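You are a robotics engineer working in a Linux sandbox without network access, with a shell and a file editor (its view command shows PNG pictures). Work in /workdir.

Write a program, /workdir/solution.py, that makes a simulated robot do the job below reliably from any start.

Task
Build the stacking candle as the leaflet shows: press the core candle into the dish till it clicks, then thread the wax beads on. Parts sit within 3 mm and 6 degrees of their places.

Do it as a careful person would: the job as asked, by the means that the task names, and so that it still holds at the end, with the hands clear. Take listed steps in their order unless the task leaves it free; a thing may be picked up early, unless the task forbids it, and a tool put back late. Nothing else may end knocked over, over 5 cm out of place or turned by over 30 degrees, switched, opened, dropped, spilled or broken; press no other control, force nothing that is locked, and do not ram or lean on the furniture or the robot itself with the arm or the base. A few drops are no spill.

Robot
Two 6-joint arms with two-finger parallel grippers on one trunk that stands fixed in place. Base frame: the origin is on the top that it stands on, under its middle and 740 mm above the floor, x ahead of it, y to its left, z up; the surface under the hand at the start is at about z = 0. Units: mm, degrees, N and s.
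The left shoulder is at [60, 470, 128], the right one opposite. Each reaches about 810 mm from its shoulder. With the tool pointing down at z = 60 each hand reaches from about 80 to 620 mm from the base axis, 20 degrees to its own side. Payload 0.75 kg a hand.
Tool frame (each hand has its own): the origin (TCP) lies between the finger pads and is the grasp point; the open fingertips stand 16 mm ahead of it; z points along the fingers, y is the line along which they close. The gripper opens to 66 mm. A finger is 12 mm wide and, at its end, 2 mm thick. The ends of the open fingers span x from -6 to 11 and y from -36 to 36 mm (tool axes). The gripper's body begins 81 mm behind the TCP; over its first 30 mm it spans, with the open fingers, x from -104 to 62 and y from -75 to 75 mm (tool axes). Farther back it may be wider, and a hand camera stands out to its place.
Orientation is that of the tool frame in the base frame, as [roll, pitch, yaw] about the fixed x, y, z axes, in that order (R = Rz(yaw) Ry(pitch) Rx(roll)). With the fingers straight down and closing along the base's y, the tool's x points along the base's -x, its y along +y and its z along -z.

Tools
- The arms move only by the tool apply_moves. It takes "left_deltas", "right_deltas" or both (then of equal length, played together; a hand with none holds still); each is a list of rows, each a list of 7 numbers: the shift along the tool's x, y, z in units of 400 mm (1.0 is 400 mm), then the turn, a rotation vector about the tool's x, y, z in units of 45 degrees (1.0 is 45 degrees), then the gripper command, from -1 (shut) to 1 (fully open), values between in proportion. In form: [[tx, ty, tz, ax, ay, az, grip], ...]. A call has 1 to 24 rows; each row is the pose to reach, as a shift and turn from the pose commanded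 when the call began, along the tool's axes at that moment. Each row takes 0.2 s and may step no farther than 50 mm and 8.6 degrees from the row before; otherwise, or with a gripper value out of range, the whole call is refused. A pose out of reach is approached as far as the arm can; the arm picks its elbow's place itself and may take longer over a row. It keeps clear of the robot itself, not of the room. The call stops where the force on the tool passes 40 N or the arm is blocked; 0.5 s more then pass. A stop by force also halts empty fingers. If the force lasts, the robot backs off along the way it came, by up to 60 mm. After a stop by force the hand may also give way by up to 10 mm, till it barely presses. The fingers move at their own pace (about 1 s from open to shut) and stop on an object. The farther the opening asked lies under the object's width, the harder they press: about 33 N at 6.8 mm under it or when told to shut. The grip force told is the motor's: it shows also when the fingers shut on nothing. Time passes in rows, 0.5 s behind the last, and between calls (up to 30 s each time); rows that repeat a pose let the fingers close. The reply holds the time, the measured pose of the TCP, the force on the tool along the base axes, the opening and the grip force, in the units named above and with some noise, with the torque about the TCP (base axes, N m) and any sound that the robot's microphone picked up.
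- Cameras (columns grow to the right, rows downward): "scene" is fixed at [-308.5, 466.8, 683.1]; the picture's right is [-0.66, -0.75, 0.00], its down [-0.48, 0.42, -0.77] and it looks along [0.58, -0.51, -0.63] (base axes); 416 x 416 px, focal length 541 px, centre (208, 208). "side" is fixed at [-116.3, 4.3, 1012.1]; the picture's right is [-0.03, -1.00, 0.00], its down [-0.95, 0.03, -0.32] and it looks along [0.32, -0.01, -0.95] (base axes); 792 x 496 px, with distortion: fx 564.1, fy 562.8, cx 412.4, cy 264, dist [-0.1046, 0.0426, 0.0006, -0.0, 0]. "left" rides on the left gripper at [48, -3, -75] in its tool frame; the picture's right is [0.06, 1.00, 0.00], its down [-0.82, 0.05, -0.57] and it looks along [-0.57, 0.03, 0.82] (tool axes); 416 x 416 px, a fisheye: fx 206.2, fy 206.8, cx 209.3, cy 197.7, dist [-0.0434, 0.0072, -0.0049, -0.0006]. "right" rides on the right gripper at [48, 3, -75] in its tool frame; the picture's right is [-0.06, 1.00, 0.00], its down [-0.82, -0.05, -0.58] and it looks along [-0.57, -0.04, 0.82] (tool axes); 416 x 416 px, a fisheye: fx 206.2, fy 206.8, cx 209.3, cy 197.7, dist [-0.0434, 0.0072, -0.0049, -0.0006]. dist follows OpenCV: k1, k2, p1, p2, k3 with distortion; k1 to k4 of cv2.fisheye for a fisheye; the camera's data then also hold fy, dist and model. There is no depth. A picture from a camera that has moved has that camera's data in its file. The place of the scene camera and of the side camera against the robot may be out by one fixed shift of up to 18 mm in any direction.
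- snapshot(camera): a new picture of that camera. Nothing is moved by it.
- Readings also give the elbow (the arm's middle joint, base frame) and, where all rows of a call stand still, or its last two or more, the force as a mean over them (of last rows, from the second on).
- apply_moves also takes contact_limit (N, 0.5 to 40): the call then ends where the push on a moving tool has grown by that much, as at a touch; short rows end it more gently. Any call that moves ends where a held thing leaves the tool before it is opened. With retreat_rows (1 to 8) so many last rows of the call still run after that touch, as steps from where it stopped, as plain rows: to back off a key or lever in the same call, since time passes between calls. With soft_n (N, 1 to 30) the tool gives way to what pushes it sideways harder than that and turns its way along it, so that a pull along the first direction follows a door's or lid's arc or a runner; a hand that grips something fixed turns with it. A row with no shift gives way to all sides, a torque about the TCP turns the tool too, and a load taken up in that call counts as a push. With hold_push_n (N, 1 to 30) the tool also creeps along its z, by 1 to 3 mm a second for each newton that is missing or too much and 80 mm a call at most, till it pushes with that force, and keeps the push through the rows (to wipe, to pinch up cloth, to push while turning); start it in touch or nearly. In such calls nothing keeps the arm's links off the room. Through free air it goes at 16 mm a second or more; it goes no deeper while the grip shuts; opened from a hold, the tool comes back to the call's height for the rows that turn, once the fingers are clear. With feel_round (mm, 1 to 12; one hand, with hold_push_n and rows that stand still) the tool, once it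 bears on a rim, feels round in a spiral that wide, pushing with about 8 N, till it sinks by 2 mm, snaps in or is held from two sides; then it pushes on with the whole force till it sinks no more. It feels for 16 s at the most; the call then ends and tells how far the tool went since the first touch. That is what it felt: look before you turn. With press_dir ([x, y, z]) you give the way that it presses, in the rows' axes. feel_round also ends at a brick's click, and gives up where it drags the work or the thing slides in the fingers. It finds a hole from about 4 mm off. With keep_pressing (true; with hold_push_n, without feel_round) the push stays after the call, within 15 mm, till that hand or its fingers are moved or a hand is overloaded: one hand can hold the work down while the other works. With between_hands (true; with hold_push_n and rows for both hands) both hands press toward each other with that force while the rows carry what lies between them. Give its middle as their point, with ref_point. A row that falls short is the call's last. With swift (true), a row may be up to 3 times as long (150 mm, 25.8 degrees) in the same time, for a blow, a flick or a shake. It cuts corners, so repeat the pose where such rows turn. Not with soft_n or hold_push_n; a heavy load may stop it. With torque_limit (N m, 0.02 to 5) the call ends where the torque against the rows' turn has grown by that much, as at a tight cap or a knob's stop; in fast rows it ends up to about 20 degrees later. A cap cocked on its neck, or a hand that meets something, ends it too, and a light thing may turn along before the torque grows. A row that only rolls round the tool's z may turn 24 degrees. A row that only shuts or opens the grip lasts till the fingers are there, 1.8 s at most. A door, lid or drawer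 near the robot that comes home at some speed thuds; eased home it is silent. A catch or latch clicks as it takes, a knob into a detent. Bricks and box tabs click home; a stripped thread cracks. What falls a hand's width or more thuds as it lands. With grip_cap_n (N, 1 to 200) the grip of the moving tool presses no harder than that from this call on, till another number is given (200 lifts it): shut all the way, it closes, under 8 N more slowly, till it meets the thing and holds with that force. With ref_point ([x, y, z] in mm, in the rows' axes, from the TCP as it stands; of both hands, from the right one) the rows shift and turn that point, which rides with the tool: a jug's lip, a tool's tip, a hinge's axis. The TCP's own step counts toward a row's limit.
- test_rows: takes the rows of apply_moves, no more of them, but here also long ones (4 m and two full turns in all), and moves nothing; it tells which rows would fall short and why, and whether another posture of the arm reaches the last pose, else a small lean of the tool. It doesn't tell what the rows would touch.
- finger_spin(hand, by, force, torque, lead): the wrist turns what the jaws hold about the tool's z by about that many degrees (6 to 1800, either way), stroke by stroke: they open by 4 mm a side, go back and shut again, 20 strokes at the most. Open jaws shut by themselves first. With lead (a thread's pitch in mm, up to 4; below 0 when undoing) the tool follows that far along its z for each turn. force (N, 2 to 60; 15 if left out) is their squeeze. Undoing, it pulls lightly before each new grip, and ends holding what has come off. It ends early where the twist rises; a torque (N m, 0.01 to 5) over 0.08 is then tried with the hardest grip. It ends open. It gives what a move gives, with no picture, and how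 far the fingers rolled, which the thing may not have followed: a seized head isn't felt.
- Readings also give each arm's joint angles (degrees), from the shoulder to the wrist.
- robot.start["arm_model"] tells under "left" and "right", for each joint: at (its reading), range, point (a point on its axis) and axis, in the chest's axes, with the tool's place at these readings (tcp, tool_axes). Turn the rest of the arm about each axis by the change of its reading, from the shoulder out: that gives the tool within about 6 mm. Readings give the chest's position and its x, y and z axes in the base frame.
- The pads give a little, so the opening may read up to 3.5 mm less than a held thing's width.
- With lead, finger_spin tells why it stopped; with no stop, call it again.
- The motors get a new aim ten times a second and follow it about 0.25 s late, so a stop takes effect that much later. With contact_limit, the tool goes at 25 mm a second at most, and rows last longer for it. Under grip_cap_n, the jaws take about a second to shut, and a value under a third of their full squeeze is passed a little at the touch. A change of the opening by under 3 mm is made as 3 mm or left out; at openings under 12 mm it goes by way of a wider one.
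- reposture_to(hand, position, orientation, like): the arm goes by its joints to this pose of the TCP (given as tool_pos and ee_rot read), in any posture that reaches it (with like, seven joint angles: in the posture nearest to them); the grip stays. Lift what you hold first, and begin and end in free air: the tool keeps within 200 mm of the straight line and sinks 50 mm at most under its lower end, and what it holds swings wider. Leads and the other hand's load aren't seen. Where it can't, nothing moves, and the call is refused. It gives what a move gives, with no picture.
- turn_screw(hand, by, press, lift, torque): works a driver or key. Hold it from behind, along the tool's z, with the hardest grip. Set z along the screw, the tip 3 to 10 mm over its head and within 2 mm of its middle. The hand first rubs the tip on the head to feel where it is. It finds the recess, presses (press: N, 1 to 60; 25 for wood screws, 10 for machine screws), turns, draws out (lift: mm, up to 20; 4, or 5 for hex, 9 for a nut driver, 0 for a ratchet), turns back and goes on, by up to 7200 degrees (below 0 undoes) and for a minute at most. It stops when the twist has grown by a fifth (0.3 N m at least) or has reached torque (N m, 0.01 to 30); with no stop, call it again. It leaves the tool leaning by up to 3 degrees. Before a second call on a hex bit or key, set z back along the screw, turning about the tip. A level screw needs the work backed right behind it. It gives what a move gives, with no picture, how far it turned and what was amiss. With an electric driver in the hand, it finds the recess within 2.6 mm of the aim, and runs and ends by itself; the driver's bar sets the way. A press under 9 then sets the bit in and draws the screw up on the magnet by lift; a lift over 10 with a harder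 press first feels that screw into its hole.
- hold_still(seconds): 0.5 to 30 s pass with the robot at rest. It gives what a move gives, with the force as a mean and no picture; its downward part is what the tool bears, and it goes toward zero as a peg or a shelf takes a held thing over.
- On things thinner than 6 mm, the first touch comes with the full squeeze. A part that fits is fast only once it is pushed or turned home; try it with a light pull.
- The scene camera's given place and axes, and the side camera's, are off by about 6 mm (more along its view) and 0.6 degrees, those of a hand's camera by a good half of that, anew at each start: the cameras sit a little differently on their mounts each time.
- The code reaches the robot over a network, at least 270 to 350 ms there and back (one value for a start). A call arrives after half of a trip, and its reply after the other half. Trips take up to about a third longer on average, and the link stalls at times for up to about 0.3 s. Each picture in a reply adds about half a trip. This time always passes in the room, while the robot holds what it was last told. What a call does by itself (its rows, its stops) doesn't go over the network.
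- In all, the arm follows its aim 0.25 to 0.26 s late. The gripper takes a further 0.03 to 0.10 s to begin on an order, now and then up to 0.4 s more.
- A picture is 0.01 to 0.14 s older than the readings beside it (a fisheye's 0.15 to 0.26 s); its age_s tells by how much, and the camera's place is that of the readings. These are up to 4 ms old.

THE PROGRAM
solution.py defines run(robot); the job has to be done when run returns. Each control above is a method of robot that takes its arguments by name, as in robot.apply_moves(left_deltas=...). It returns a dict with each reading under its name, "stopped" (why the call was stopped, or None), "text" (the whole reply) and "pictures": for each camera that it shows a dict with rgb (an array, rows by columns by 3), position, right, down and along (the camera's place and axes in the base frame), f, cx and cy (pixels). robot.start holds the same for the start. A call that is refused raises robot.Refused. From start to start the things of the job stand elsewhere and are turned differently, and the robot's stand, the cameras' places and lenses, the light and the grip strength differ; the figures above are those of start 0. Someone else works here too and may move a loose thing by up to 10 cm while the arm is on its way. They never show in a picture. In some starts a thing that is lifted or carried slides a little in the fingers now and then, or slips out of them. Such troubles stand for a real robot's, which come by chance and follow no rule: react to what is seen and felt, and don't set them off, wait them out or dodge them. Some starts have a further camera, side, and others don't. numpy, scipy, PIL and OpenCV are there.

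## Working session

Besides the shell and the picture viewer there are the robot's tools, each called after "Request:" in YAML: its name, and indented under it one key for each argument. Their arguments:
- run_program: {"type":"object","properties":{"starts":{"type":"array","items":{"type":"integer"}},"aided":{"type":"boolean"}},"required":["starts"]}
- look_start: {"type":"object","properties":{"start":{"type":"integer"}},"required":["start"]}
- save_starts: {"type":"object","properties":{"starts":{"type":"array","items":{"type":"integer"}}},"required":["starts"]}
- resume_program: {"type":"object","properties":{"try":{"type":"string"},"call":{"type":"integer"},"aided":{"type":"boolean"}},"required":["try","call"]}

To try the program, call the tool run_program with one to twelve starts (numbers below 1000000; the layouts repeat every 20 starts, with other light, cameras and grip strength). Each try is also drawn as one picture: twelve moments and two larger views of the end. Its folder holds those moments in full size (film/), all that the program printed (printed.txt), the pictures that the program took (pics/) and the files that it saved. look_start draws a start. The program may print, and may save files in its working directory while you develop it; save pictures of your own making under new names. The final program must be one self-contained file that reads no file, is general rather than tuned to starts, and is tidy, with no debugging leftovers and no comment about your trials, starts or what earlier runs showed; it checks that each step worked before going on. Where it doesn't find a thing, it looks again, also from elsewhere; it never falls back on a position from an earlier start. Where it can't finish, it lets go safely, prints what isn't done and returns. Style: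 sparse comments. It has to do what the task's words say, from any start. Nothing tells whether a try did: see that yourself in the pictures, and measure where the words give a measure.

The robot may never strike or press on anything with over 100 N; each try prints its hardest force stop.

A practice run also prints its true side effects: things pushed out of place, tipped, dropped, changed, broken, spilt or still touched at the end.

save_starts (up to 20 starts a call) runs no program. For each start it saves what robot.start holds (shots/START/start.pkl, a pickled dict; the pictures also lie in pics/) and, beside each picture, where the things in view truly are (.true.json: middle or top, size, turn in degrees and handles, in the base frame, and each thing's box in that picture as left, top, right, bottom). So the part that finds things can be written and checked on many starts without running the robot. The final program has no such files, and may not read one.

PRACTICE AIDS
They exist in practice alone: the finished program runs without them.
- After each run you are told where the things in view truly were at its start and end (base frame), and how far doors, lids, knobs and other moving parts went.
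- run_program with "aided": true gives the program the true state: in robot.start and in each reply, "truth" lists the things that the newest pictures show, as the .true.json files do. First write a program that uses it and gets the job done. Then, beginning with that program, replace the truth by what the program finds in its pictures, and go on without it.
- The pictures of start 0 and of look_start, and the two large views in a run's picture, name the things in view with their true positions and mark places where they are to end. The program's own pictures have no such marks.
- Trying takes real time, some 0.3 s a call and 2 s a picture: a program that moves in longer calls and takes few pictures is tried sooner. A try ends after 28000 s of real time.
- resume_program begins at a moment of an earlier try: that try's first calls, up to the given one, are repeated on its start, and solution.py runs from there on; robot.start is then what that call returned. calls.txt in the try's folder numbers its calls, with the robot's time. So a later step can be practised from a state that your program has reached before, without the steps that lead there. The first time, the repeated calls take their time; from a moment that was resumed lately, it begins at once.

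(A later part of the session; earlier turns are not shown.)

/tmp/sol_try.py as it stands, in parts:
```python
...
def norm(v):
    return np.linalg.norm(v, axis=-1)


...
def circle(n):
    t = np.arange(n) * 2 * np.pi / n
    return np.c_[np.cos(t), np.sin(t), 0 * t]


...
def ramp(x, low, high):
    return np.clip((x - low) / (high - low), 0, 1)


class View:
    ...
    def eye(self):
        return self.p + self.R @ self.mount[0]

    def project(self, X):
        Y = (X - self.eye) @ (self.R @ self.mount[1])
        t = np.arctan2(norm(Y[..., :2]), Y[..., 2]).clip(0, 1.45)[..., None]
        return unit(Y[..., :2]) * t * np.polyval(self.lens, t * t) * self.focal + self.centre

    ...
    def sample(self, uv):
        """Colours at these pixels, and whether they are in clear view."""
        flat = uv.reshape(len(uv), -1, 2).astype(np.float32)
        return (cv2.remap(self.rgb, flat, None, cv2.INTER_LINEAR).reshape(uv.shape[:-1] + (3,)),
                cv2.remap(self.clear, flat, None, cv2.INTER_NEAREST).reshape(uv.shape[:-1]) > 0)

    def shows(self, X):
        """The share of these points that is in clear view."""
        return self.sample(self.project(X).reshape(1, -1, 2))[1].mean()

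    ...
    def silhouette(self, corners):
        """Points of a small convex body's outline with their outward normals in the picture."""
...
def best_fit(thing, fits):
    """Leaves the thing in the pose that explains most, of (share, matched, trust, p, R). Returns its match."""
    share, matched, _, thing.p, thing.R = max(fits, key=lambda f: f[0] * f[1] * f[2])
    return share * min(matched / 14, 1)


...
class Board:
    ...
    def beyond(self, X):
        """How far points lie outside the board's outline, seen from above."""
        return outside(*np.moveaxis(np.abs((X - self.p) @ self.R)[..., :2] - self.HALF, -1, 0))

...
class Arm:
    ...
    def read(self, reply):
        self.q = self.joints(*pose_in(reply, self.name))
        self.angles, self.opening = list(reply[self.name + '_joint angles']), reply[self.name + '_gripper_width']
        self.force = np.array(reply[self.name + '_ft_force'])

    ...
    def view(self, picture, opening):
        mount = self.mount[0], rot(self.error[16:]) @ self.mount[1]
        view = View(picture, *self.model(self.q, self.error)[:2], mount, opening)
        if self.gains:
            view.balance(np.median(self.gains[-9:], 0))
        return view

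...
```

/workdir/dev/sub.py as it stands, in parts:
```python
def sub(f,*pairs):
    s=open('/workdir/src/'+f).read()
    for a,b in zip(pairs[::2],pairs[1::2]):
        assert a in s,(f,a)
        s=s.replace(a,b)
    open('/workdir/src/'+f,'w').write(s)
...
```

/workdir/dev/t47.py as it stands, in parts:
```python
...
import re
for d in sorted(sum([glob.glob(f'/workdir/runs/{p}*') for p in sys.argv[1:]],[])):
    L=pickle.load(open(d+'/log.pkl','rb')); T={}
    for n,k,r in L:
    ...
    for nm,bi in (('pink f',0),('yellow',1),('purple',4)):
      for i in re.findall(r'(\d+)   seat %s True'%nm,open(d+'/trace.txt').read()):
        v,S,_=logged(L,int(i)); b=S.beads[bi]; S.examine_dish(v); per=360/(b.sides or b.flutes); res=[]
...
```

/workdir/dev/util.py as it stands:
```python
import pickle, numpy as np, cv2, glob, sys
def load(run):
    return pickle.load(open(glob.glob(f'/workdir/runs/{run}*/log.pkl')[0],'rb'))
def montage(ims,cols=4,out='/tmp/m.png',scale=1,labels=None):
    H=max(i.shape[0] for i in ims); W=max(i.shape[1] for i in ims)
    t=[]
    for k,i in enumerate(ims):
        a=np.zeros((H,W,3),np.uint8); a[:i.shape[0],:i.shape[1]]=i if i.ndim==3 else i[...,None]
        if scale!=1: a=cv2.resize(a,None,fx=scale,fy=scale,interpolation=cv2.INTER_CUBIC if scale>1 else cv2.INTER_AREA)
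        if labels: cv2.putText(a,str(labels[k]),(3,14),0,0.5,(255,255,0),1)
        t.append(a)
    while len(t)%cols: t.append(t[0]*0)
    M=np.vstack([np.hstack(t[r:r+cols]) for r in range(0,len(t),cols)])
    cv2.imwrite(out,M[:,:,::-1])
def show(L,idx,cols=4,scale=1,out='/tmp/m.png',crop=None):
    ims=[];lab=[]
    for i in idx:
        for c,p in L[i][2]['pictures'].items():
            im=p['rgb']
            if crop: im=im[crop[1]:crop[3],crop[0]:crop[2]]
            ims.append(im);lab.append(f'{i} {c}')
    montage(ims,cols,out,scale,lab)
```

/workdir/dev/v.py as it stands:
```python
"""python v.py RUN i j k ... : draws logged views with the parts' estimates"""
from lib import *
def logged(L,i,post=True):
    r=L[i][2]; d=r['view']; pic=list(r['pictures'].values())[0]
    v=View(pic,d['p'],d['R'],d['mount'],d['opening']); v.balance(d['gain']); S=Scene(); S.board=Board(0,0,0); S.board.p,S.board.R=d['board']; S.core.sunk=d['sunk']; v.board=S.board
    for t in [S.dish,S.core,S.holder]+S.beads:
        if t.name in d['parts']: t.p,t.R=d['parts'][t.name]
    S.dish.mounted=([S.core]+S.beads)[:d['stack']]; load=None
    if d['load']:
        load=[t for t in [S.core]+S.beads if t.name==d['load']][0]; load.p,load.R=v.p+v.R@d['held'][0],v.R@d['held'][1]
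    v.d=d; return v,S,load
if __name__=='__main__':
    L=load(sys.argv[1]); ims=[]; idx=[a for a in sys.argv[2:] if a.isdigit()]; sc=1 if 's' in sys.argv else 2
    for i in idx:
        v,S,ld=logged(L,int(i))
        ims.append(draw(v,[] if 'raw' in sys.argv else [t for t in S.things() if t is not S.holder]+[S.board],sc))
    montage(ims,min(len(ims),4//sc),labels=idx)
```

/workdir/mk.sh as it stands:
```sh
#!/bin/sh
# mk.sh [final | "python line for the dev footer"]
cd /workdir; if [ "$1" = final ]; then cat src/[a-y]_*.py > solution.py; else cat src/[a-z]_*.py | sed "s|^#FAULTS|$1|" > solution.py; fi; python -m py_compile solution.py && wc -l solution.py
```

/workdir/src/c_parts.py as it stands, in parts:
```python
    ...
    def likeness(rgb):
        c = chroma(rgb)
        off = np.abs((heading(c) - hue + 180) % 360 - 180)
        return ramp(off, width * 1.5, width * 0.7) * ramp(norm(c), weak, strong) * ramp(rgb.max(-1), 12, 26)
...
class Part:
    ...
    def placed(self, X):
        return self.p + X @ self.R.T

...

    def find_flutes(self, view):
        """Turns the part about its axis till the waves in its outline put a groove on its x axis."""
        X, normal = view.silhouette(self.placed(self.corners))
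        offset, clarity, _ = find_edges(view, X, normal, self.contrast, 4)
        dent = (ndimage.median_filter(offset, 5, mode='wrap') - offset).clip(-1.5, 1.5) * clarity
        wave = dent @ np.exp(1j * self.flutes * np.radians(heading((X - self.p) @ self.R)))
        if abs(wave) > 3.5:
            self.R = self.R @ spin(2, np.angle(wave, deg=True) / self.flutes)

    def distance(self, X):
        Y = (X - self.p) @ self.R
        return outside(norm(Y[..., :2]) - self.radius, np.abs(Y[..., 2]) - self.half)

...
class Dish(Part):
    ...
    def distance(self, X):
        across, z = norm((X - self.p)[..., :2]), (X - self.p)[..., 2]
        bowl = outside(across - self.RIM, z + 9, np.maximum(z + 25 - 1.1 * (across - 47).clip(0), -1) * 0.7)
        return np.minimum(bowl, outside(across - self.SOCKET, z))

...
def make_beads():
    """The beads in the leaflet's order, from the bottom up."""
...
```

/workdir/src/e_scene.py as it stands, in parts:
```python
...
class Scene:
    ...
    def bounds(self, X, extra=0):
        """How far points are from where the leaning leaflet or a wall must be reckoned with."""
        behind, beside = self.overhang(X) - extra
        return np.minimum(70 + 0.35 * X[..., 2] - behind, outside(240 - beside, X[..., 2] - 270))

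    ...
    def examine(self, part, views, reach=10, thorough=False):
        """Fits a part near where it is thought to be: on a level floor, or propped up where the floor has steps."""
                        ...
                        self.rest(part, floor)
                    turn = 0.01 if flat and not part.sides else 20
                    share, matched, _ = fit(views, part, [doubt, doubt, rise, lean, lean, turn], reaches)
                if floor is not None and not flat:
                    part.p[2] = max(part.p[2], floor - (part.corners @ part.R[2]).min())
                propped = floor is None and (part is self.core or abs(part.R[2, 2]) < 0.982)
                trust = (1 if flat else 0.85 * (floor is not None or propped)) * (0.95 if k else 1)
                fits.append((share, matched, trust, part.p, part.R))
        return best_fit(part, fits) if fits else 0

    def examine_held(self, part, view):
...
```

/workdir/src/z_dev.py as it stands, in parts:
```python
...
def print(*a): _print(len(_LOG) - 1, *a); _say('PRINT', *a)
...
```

View /tmp/m.png

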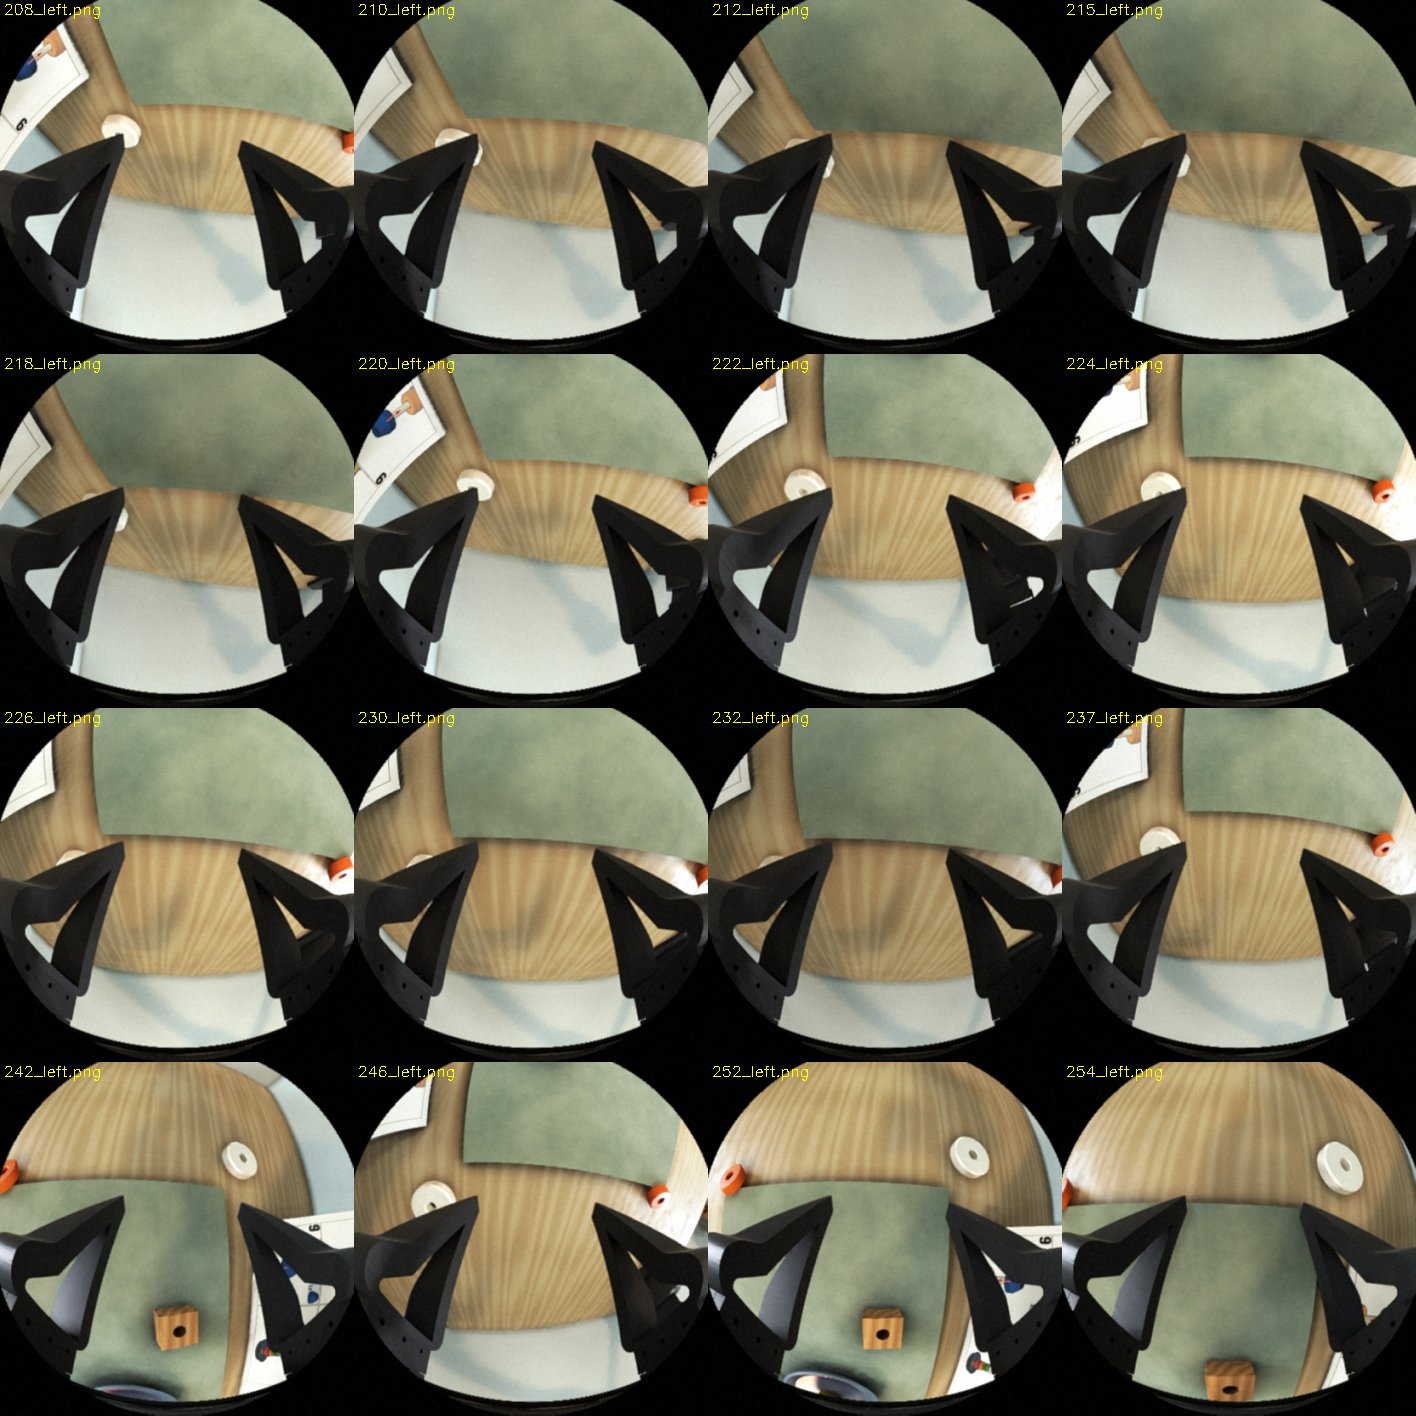

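```bash
cd /workdir/dev; cat > t49.py <<'E'
"""true and phantom matches: share, likeness inside and around"""
from v import *
import re
def colours(part,v):
    uv=v.project(part.placed(part.corners)); c=uv.mean(0); hull=cv2.convexHull(uv.astype('f4'))[:,0]
    t=np.linspace(0,len(hull),25)[:-1]; h=np.array([np.interp(t,np.arange(len(hull)+1),np.r_[hull[:,k],hull[0,k]]) for k in (0,1)]).T
    a,ca=v.sample((c+(h-c)*np.array([.55,.7,.85])[:,None,None])); b,cb=v.sample((c+(h-c)*np.array([1.25,1.4,1.6])[:,None,None]))
    return a[ca],b[cb]
if __name__=='__main__':
  rng=np.random.default_rng(int(sys.argv[1])); out=[]
  for d in sorted(sum([glob.glob(f'/workdir/runs/{p}*') for p in sys.argv[2:]],[])):
    L=pickle.load(open(d+'/log.pkl','rb')); tr=open(d+'/trace.txt').read()
    for i,kind,nm,e in re.findall(r'(\d+)   (update|examine) (\w+) .*?err \[(.*?)\]',tr):
        if nm=='core' or norm(np.array(e.split(),float))>7: continue
        v,S,_=logged(L,int(i)); b=[t for t in S.beads if t.name.startswith(nm)][0]; k=S.beads.index(b); p0,R0=b.p,b.R
        if kind=='examine' and k!=3 and rng.random()<.6: continue
        sh=S.examine(b,[v],10 if kind=='update' else 6,thorough=kind=='update' and k==3); out.append((d[-12:],int(i),k,1,kind,sh,*colours(b,v))); p0=b.p
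        if kind!='update': continue
        for j in [3,3,rng.integers(7)]:
            g=S.beads[j]; keep=g.p,g.R
            for _ in range(200):
                q=p0+circle(360)[rng.integers(360)]*rng.uniform(50,130); q[2]=15
                if S.distance(q)>32 and S.bounds(q)>50 and v.shows(q+circle(8)*25)>.7 and (abs(S.board.beyond(q))<20 or rng.random()<.1): break
            else: continue
            g.p,g.R=q,np.eye(3); sh=S.examine(g,[v],thorough=True)
            if S.distance(g.p,[g])>15 and norm(g.p-keep[0])>40: out.append((d[-12:],int(i),j,0,kind,sh,*colours(g,v)))
            g.p,g.R=keep
  pickle.dump(out,open(f'/tmp/ph{sys.argv[1]}.pkl','wb'))
E
(timeout 560 python t49.py 1 023 026 029 > /tmp/a1 2>&1 & timeout 560 python t49.py 2 027 030 031 >/tmp/a2 2>&1; wait); cat /tmp/a1 /tmp/a2; ls -la /tmp/ph*.pkl
```

```text
-rw-r--r-- 1 agent agent 1323360 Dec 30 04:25 /tmp/ph1.pkl
-rw-r--r-- 1 agent agent 1266319 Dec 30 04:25 /tmp/ph2.pkl
```

```bash
cd /workdir/dev; cat > t50.py <<'E'
from lib import *
D=sum([pickle.load(open(f'/tmp/ph{k}.pkl','rb')) for k in (1,2)],[]); B=make_beads(); np.set_printoptions(precision=2)
Q=[0,2,10,50,90,98,100]
for k,b in enumerate(B):
    for real in (1,0):
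        d=[x for x in D if x[2]==k and x[3]==real and len(x[6])>3]
        sh=np.array([x[5] for x in d]); li=np.array([b.likeness(x[6]).mean() for x in d]); lo=np.array([b.likeness(x[7]).mean() if len(x[7]) else 0 for x in d])
        m=sh>0.25
        print(b.name[:6],real,len(d),'share',np.percentile(sh,Q),'>0.4: %.2f'%(sh>0.4).mean(), *(['\n      in',np.percentile(li[m],Q),'in-out',np.percentile((li-lo)[m],Q)] if m.any() else []))
E
python t50.py
```

```text
pink f 1 86 share [0.08 0.09 0.74 0.87 0.94 0.96 0.97] >0.4: 0.95 
      in [0.1  0.62 0.99 1.   1.   1.   1.  ] in-out [-0.11  0.62  0.99  1.    1.    1.    1.  ]
pink f 0 50 share [0.   0.   0.   0.12 0.32 0.37 0.47] >0.4: 0.02 
      in [0. 0. 0. 0. 0. 0. 0.] in-out [-0.11 -0.09 -0.01  0.    0.    0.    0.  ]
yellow 1 80 share [0.   0.   0.66 0.89 0.94 0.96 0.96] >0.4: 0.94 
      in [0.   0.44 0.52 0.99 1.   1.   1.  ] in-out [0.   0.44 0.52 0.99 1.   1.   1.  ]
yellow 0 35 share [0.   0.   0.   0.18 0.35 0.42 0.46] >0.4: 0.06 
      in [0. 0. 0. 0. 0. 0. 0.] in-out [-0.05 -0.04  0.    0.    0.    0.    0.  ]
green  1 76 share [0.04 0.05 0.56 0.73 0.85 0.89 0.91] >0.4: 0.96 
      in [0.76 0.77 0.8  0.95 1.   1.   1.  ] in-out [0.7  0.71 0.78 0.89 0.95 0.98 0.99]
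green  0 42 share [0.02 0.02 0.03 0.13 0.3  0.34 0.36] >0.4: 0.00 
      in [0.   0.   0.   0.   0.02 0.06 0.07] in-out [-0.03 -0.02  0.    0.    0.01  0.02  0.03]
white  1 134 share [0.16 0.26 0.75 0.82 0.87 0.92 0.99] >0.4: 0.97 
      in [0.   0.32 0.46 0.69 0.87 0.94 0.99] in-out [-0.03  0.3   0.37  0.62  0.79  0.87  0.92]
white  0 633 share [0.01 0.03 0.14 0.38 0.61 0.73 0.82] >0.4: 0.45 
      in [0.   0.   0.   0.03 0.21 0.5  0.94] in-out [-0.4  -0.32 -0.19 -0.03  0.07  0.18  0.55]
purple 1 77 share [0.66 0.69 0.77 0.9  0.96 0.97 0.98] >0.4: 1.00 
      in [0.46 0.5  0.54 1.   1.   1.   1.  ] in-out [0.46 0.5  0.54 1.   1.   1.   1.  ]
purple 0 40 share [0.   0.   0.   0.13 0.33 0.37 0.46] >0.4: 0.03 
      in [0. 0. 0. 0. 0. 0. 0.] in-out [0. 0. 0. 0. 0. 0. 0.]
orange 1 66 share [0.   0.67 0.72 0.84 0.89 0.92 0.98] >0.4: 0.98 
      in [0.45 0.52 0.57 0.96 1.   1.   1.  ] in-out [0.45 0.52 0.57 0.96 1.   1.   1.  ]
orange 0 38 share [0.   0.   0.01 0.16 0.34 0.43 0.45] >0.4: 0.05 
      in [0. 0. 0. 0. 0. 0. 0.] in-out [-0.02 -0.02 -0.    0.    0.    0.    0.  ]
blue c 1 75 share [0.07 0.14 0.76 0.85 0.92 0.96 0.97] >0.4: 0.96 
      in [0.76 0.81 0.89 0.97 1.   1.   1.  ] in-out [0.76 0.81 0.89 0.97 1.   1.   1.  ]
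blue c 0 38 share [0.   0.   0.01 0.08 0.23 0.29 0.29] >0.4: 0.00 
      in [0. 0. 0. 0. 0. 0. 0.] in-out [0. 0. 0. 0. 0. 0. 0.]
```

```bash
cd /workdir/dev; cat > t50b.py <<'E'
from lib import *
D=sum([pickle.load(open(f'/tmp/ph{k}.pkl','rb')) for k in (1,2)],[]); b=make_beads()[3]
for real in (1,0):
    d=[x for x in D if x[2]==3 and x[3]==real and len(x[6])>3 and len(x[7]) and x[5]>.35]
    sh=np.array([x[5] for x in d]); li=np.array([b.likeness(x[6]).mean() for x in d]); lo=np.array([b.likeness(x[7]).mean() for x in d])
    for w in (0.5,0.7,1):
        s=li-w*lo; print(real,w,np.sort(s)[:8] if real else np.percentile(s,[50,80,90,95,98,100]), 'pass %.3f'%(sh*ramp(s,.08,.25)>.4).mean())
    if real:
        for i in np.argsort(li-.5*lo)[:6]: print(d[i][:6],d[i][6].mean(0),d[i][7].mean(0))
E
python t50b.py
```

```text
1 0.5 [0.23 0.28 0.34 0.36 0.37 0.4  0.4  0.41] pass 1.000
1 0.7 [0.23 0.28 0.34 0.36 0.37 0.37 0.38 0.4 ] pass 1.000
1 1 [0.23 0.28 0.31 0.32 0.33 0.33 0.34 0.35] pass 1.000
('030_start333', 215, 3, 1, 'examine', np.float64(0.79983100476029)) [184.96 163.69 132.5 ] [140.36 111.12  74.02]
('027_start273', 172, 3, 1, 'examine', np.float64(0.8646903593262214)) [157.43 148.14 123.24] [126.99 107.52  73.37]
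('023_start217', 193, 3, 1, 'examine', np.float64(0.8039080665612988)) [165.89 153.96 132.75] [133.61 110.83  78.09]
('030_start333', 212, 3, 1, 'examine', np.float64(0.8126674136044354)) [201.19 180.28 150.53] [148.65 119.62  79.89]
('026_start251', 199, 3, 1, 'examine', np.float64(0.8075626895655488)) [174.44 160.56 137.56] [118.68 108.93  80.53]
('027_start273', 170, 3, 1, 'examine', np.float64(0.8187711469300873)) [169.43 161.08 137.24] [127.67 109.15  73.9 ]
0 0.5 [-0.01  0.06  0.14  0.21  0.37  0.74] pass 0.040
0 0.7 [-0.02  0.04  0.11  0.17  0.34  0.65] pass 0.023
0 1 [-0.05  0.01  0.07  0.14  0.25  0.55] pass 0.017
```

```bash
cd /workdir/dev; python - <<'E'
from sub import *
sub('c_parts.py','''    def find_flutes(self, view):
''','''    def stands_out(self, view):
        """How surely the outline is filled with the part's colour, rather than made up of other edges."""
        middle = view.project(self.p)
        spokes = view.project(view.silhouette(self.placed(self.corners))[0]) - middle
        rgb, clear = view.sample(middle + spokes * np.array([0.6, 0.8, 1.25, 1.5])[:, None, None])
        inner, outer = (self.likeness(rgb) * clear).reshape(2, -1).sum(1) / (clear.reshape(2, -1).sum(1) + 0.1)
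        return ramp(inner - 0.7 * outer, 0.05, 0.2)

    def find_flutes(self, view):
''')
sub('e_scene.py','''        return best_fit(part, fits) if fits else 0
''','''        share = best_fit(part, fits) if fits else 0
        return share * max(map(part.stands_out, views)) if part in self.beads else share
''')
E
(timeout 560 python t49.py 1 023 026 029 > /tmp/a1 2>&1 & timeout 560 python t49.py 2 027 030 031 >/tmp/a2 2>&1; wait); cat /tmp/a1 /tmp/a2; python t50.py | grep -v in-out
```

```text
pink f 1 86 share [0.   0.   0.74 0.87 0.94 0.96 0.97] >0.4: 0.95 
pink f 0 50 share [0. 0. 0. 0. 0. 0. 0.] >0.4: 0.00
yellow 1 80 share [0.   0.   0.66 0.89 0.94 0.96 0.96] >0.4: 0.94 
yellow 0 35 share [0. 0. 0. 0. 0. 0. 0.] >0.4: 0.00
green  1 76 share [0.   0.   0.56 0.73 0.85 0.89 0.91] >0.4: 0.96 
green  0 42 share [0.   0.   0.   0.   0.   0.   0.02] >0.4: 0.00
white  1 134 share [0.   0.04 0.75 0.82 0.87 0.92 0.99] >0.4: 0.97 
white  0 633 share [0.   0.   0.   0.   0.16 0.39 0.81] >0.4: 0.02 
purple 1 77 share [0.66 0.69 0.77 0.9  0.96 0.97 0.98] >0.4: 1.00 
purple 0 40 share [0. 0. 0. 0. 0. 0. 0.] >0.4: 0.00
orange 1 66 share [0.   0.67 0.72 0.84 0.89 0.92 0.98] >0.4: 0.98 
orange 0 38 share [0. 0. 0. 0. 0. 0. 0.] >0.4: 0.00
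blue c 1 75 share [0.   0.   0.76 0.85 0.92 0.96 0.97] >0.4: 0.96 
blue c 0 38 share [0. 0. 0. 0. 0. 0. 0.] >0.4: 0.00
```

```bash
cd /workdir; ./mk.sh "_FAULTS = {'putwhite': (505,275)}; _ONLY=['core','white']"
```

```text
1832 solution.py
```

Request:
run_program:
  starts: [339,359]
  aided: true

```text
start 339: the program ran to its end; ended at 168 s after 78 calls; force stops 0; side effects: sc white is still touched; picture: runs/033_start339/film.png
truly, at the start (base frame, mm): candle dish middle [337.0, -51.0, 26.0], turned -90.0 degrees; pink fluted bead middle [301.0, -187.0, 23.0], turned -18.0 degrees; yellow hexagon bead middle [324.0, 147.0, 21.0], turned 164.0 degrees; green ball bead middle [176.0, 125.0, 21.0], turned -25.0 degrees; white disc bead middle [426.0, 240.0, 15.0], turned -28.0 degrees; purple square bead middle [215.0, -25.0, 24.0], turned 82.0 degrees; orange disc bead middle [212.0, 236.0, 15.0], turned 67.0 degrees; blue cone bead middle [188.0, -166.0, 22.0], turned -22.0 degrees; core candle middle [407.0, 79.0, 113.0], turned -90.0 degrees; stacking candle work board middle [337.0, -51.0, 17.0], turned -90.0 degrees; stacking candle leaflet middle [618.0, -28.0, 133.0], turned -90.0 degrees; grooved post middle [338.0, -395.0, 81.0], turned -90.0 degrees; grooved post middle [398.0, -395.0, 81.0], turned -90.0 degrees; grooved post middle [278.0, -395.0, 81.0], turned -90.0 degrees; grooved post middle [458.0, -395.0, 81.0], turned -90.0 degrees
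truly, at the end (base frame, mm): candle dish middle [337.0, -51.0, 26.0], turned -90.0 degrees; pink fluted bead middle [301.0, -187.0, 23.0], turned -18.0 degrees; yellow hexagon bead middle [324.0, 147.0, 21.0], turned 164.0 degrees; green ball bead middle [176.0, 125.0, 21.0], turned -24.0 degrees; white disc bead middle [424.0, 243.0, 73.0], turned -27.0 degrees; purple square bead middle [215.0, -25.0, 24.0], turned 82.0 degrees; orange disc bead middle [212.0, 236.0, 15.0], turned 67.0 degrees; blue cone bead middle [188.0, -166.0, 22.0], turned -22.0 degrees; core candle middle [337.0, -51.0, 126.0], turned -121.0 degrees; grooved post middle [338.0, -395.0, 81.0], turned -90.0 degrees; grooved post middle [278.0, -395.0, 81.0], turned -90.0 degrees; grooved post middle [398.0, -395.0, 81.0], turned -90.0 degrees; grooved post middle [458.0, -395.0, 81.0], turned -90.0 degrees; beeswax candle middle [283.0, -480.0, 43.0], turned -90.0 degrees; stacking candle work board middle [337.0, -51.0, 17.0], turned -90.0 degrees; stacking candle leaflet middle [618.0, -28.0, 133.0], turned -90.0 degrees
78 ile "solution.py", line 1667, in mount
    self.transfer(part)
    ~~~~~~~~~~~~~^^^^^^
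  File "solution.py", line 1650, in transfer
    arm = self.fetch(part)
  File "solution.py", line 1820, in _fetch2
    arm.origin = to, spin(2, best[1]); s.put_back(arm); s.park(arm); part.p, part.R = was; s.tried = []; _say('PUT', best)
                             ~~~~^^^
IndexError: tuple index out of range

78 calls 79 cpu 15

start 359: the program ran to its end; ended at 305 s after 142 calls; force stops 0; side effects: none; picture: runs/033_start359/film.png
truly, at the start (base frame, mm): candle dish middle [337.0, -51.0, 26.0], turned -90.0 degrees; pink fluted bead middle [301.0, -187.0, 23.0], turned -18.0 degrees; yellow hexagon bead middle [324.0, 147.0, 21.0], turned 164.0 degrees; green ball bead middle [176.0, 125.0, 21.0], turned -25.0 degrees; white disc bead middle [426.0, 240.0, 15.0], turned -28.0 degrees; purple square bead middle [215.0, -25.0, 24.0], turned 82.0 degrees; orange disc bead middle [212.0, 236.0, 15.0], turned 67.0 degrees; blue cone bead middle [188.0, -166.0, 22.0], turned -22.0 degrees; core candle middle [407.0, 79.0, 113.0], turned -90.0 degrees; stacking candle work board middle [337.0, -51.0, 17.0], turned -90.0 degrees; stacking candle leaflet middle [618.0, -28.0, 133.0], turned -90.0 degrees; grooved post middle [278.0, -395.0, 81.0], turned -90.0 degrees; grooved post middle [338.0, -395.0, 81.0], turned -90.0 degrees; grooved post middle [398.0, -395.0, 81.0], turned -90.0 degrees; grooved post middle [458.0, -395.0, 81.0], turned -90.0 degrees
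truly, at the end (base frame, mm): candle dish middle [337.0, -51.0, 26.0], turned -90.0 degrees; pink fluted bead middle [301.0, -187.0, 23.0], turned -18.0 degrees; yellow hexagon bead middle [324.0, 147.0, 21.0], turned 164.0 degrees; green ball bead middle [176.0, 124.0, 20.0], turned -24.0 degrees; white disc bead middle [336.0, -52.0, 49.0], turned -161.0 degrees; purple square bead middle [215.0, -25.0, 24.0], turned 82.0 degrees; orange disc bead middle [212.0, 236.0, 15.0], turned 67.0 degrees; blue cone bead middle [188.0, -166.0, 22.0], turned -22.0 degrees; core candle middle [337.0, -51.0, 126.0], turned -122.0 degrees; grooved post middle [338.0, -395.0, 81.0], turned -90.0 degrees; grooved post middle [278.0, -395.0, 81.0], turned -90.0 degrees; grooved post middle [398.0, -395.0, 81.0], turned -90.0 degrees; grooved post middle [458.0, -395.0, 81.0], turned -90.0 degrees; beeswax candle middle [283.0, -480.0, 43.0], turned -90.0 degrees; lantern roof middle [418.0, -520.0, 40.0], turned -90.0 degrees; candle cup middle [283.0, -570.0, 24.0], turned -90.0 degrees
142 Not in place: pink fluted bead, yellow hexagon bead, green ball bead, purple square bead, orange disc bead, blue cone bead.
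142 calls 143 cpu 21
```

```bash
cd /workdir; for d in runs/033_*; do echo $d; sed -n '/PUT/,$p' $d/trace.txt | grep -hE "MOVED|STOP|PRINT|DETOUR|OUT OF|SQUARE|PUT|update|seek|examine|seat" | cut -c1-150; done; ./mk.sh ""
```

```text
runs/033_start339
    arm.origin = to, spin(2, best[1]); s.put_back(arm); s.park(arm); part.p, part.R = was; s.tried = []; _say('PUT', best)
  78 PRINT ile "solution.py", line 1667, in mount
    arm.origin = to, spin(2, best[1]); s.put_back(arm); s.park(arm); part.p, part.R = was; s.tried = []; _say('PUT', best)
runs/033_start359
 102 PUT (np.float64(4.7713932190441115), 0)
 106   seek white  True [0.9, 0.3] [507.6 275.2   8.1] err [0.2 0.9 0.1] tilt 0/0 true [505. 275.   8.]
 106   update white  True err [0.2 0.9 0.1] tilt 0/0 true [505. 275.   8.]
 109   update white  True err [0.5 0.5 0.2] tilt 0/0 true [505. 275.   8.]
 111   examine white  0.84 err [0.6 0.3 0.5] tilt 0/0 true [505. 275.   8.]
 114   examine white  0.78 err [0.4 0.3 0.7] tilt 0/0 true [505. 275.   8.]
 141   seat white  True 0.80 56.55 twist 0.00 -71.00 [336. -52.  49.]
 142 PRINT Not in place: pink fluted bead, yellow hexagon bead, green ball bead, purple square bead, orange disc bead, blue cone bead.
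1832 solution.py
```

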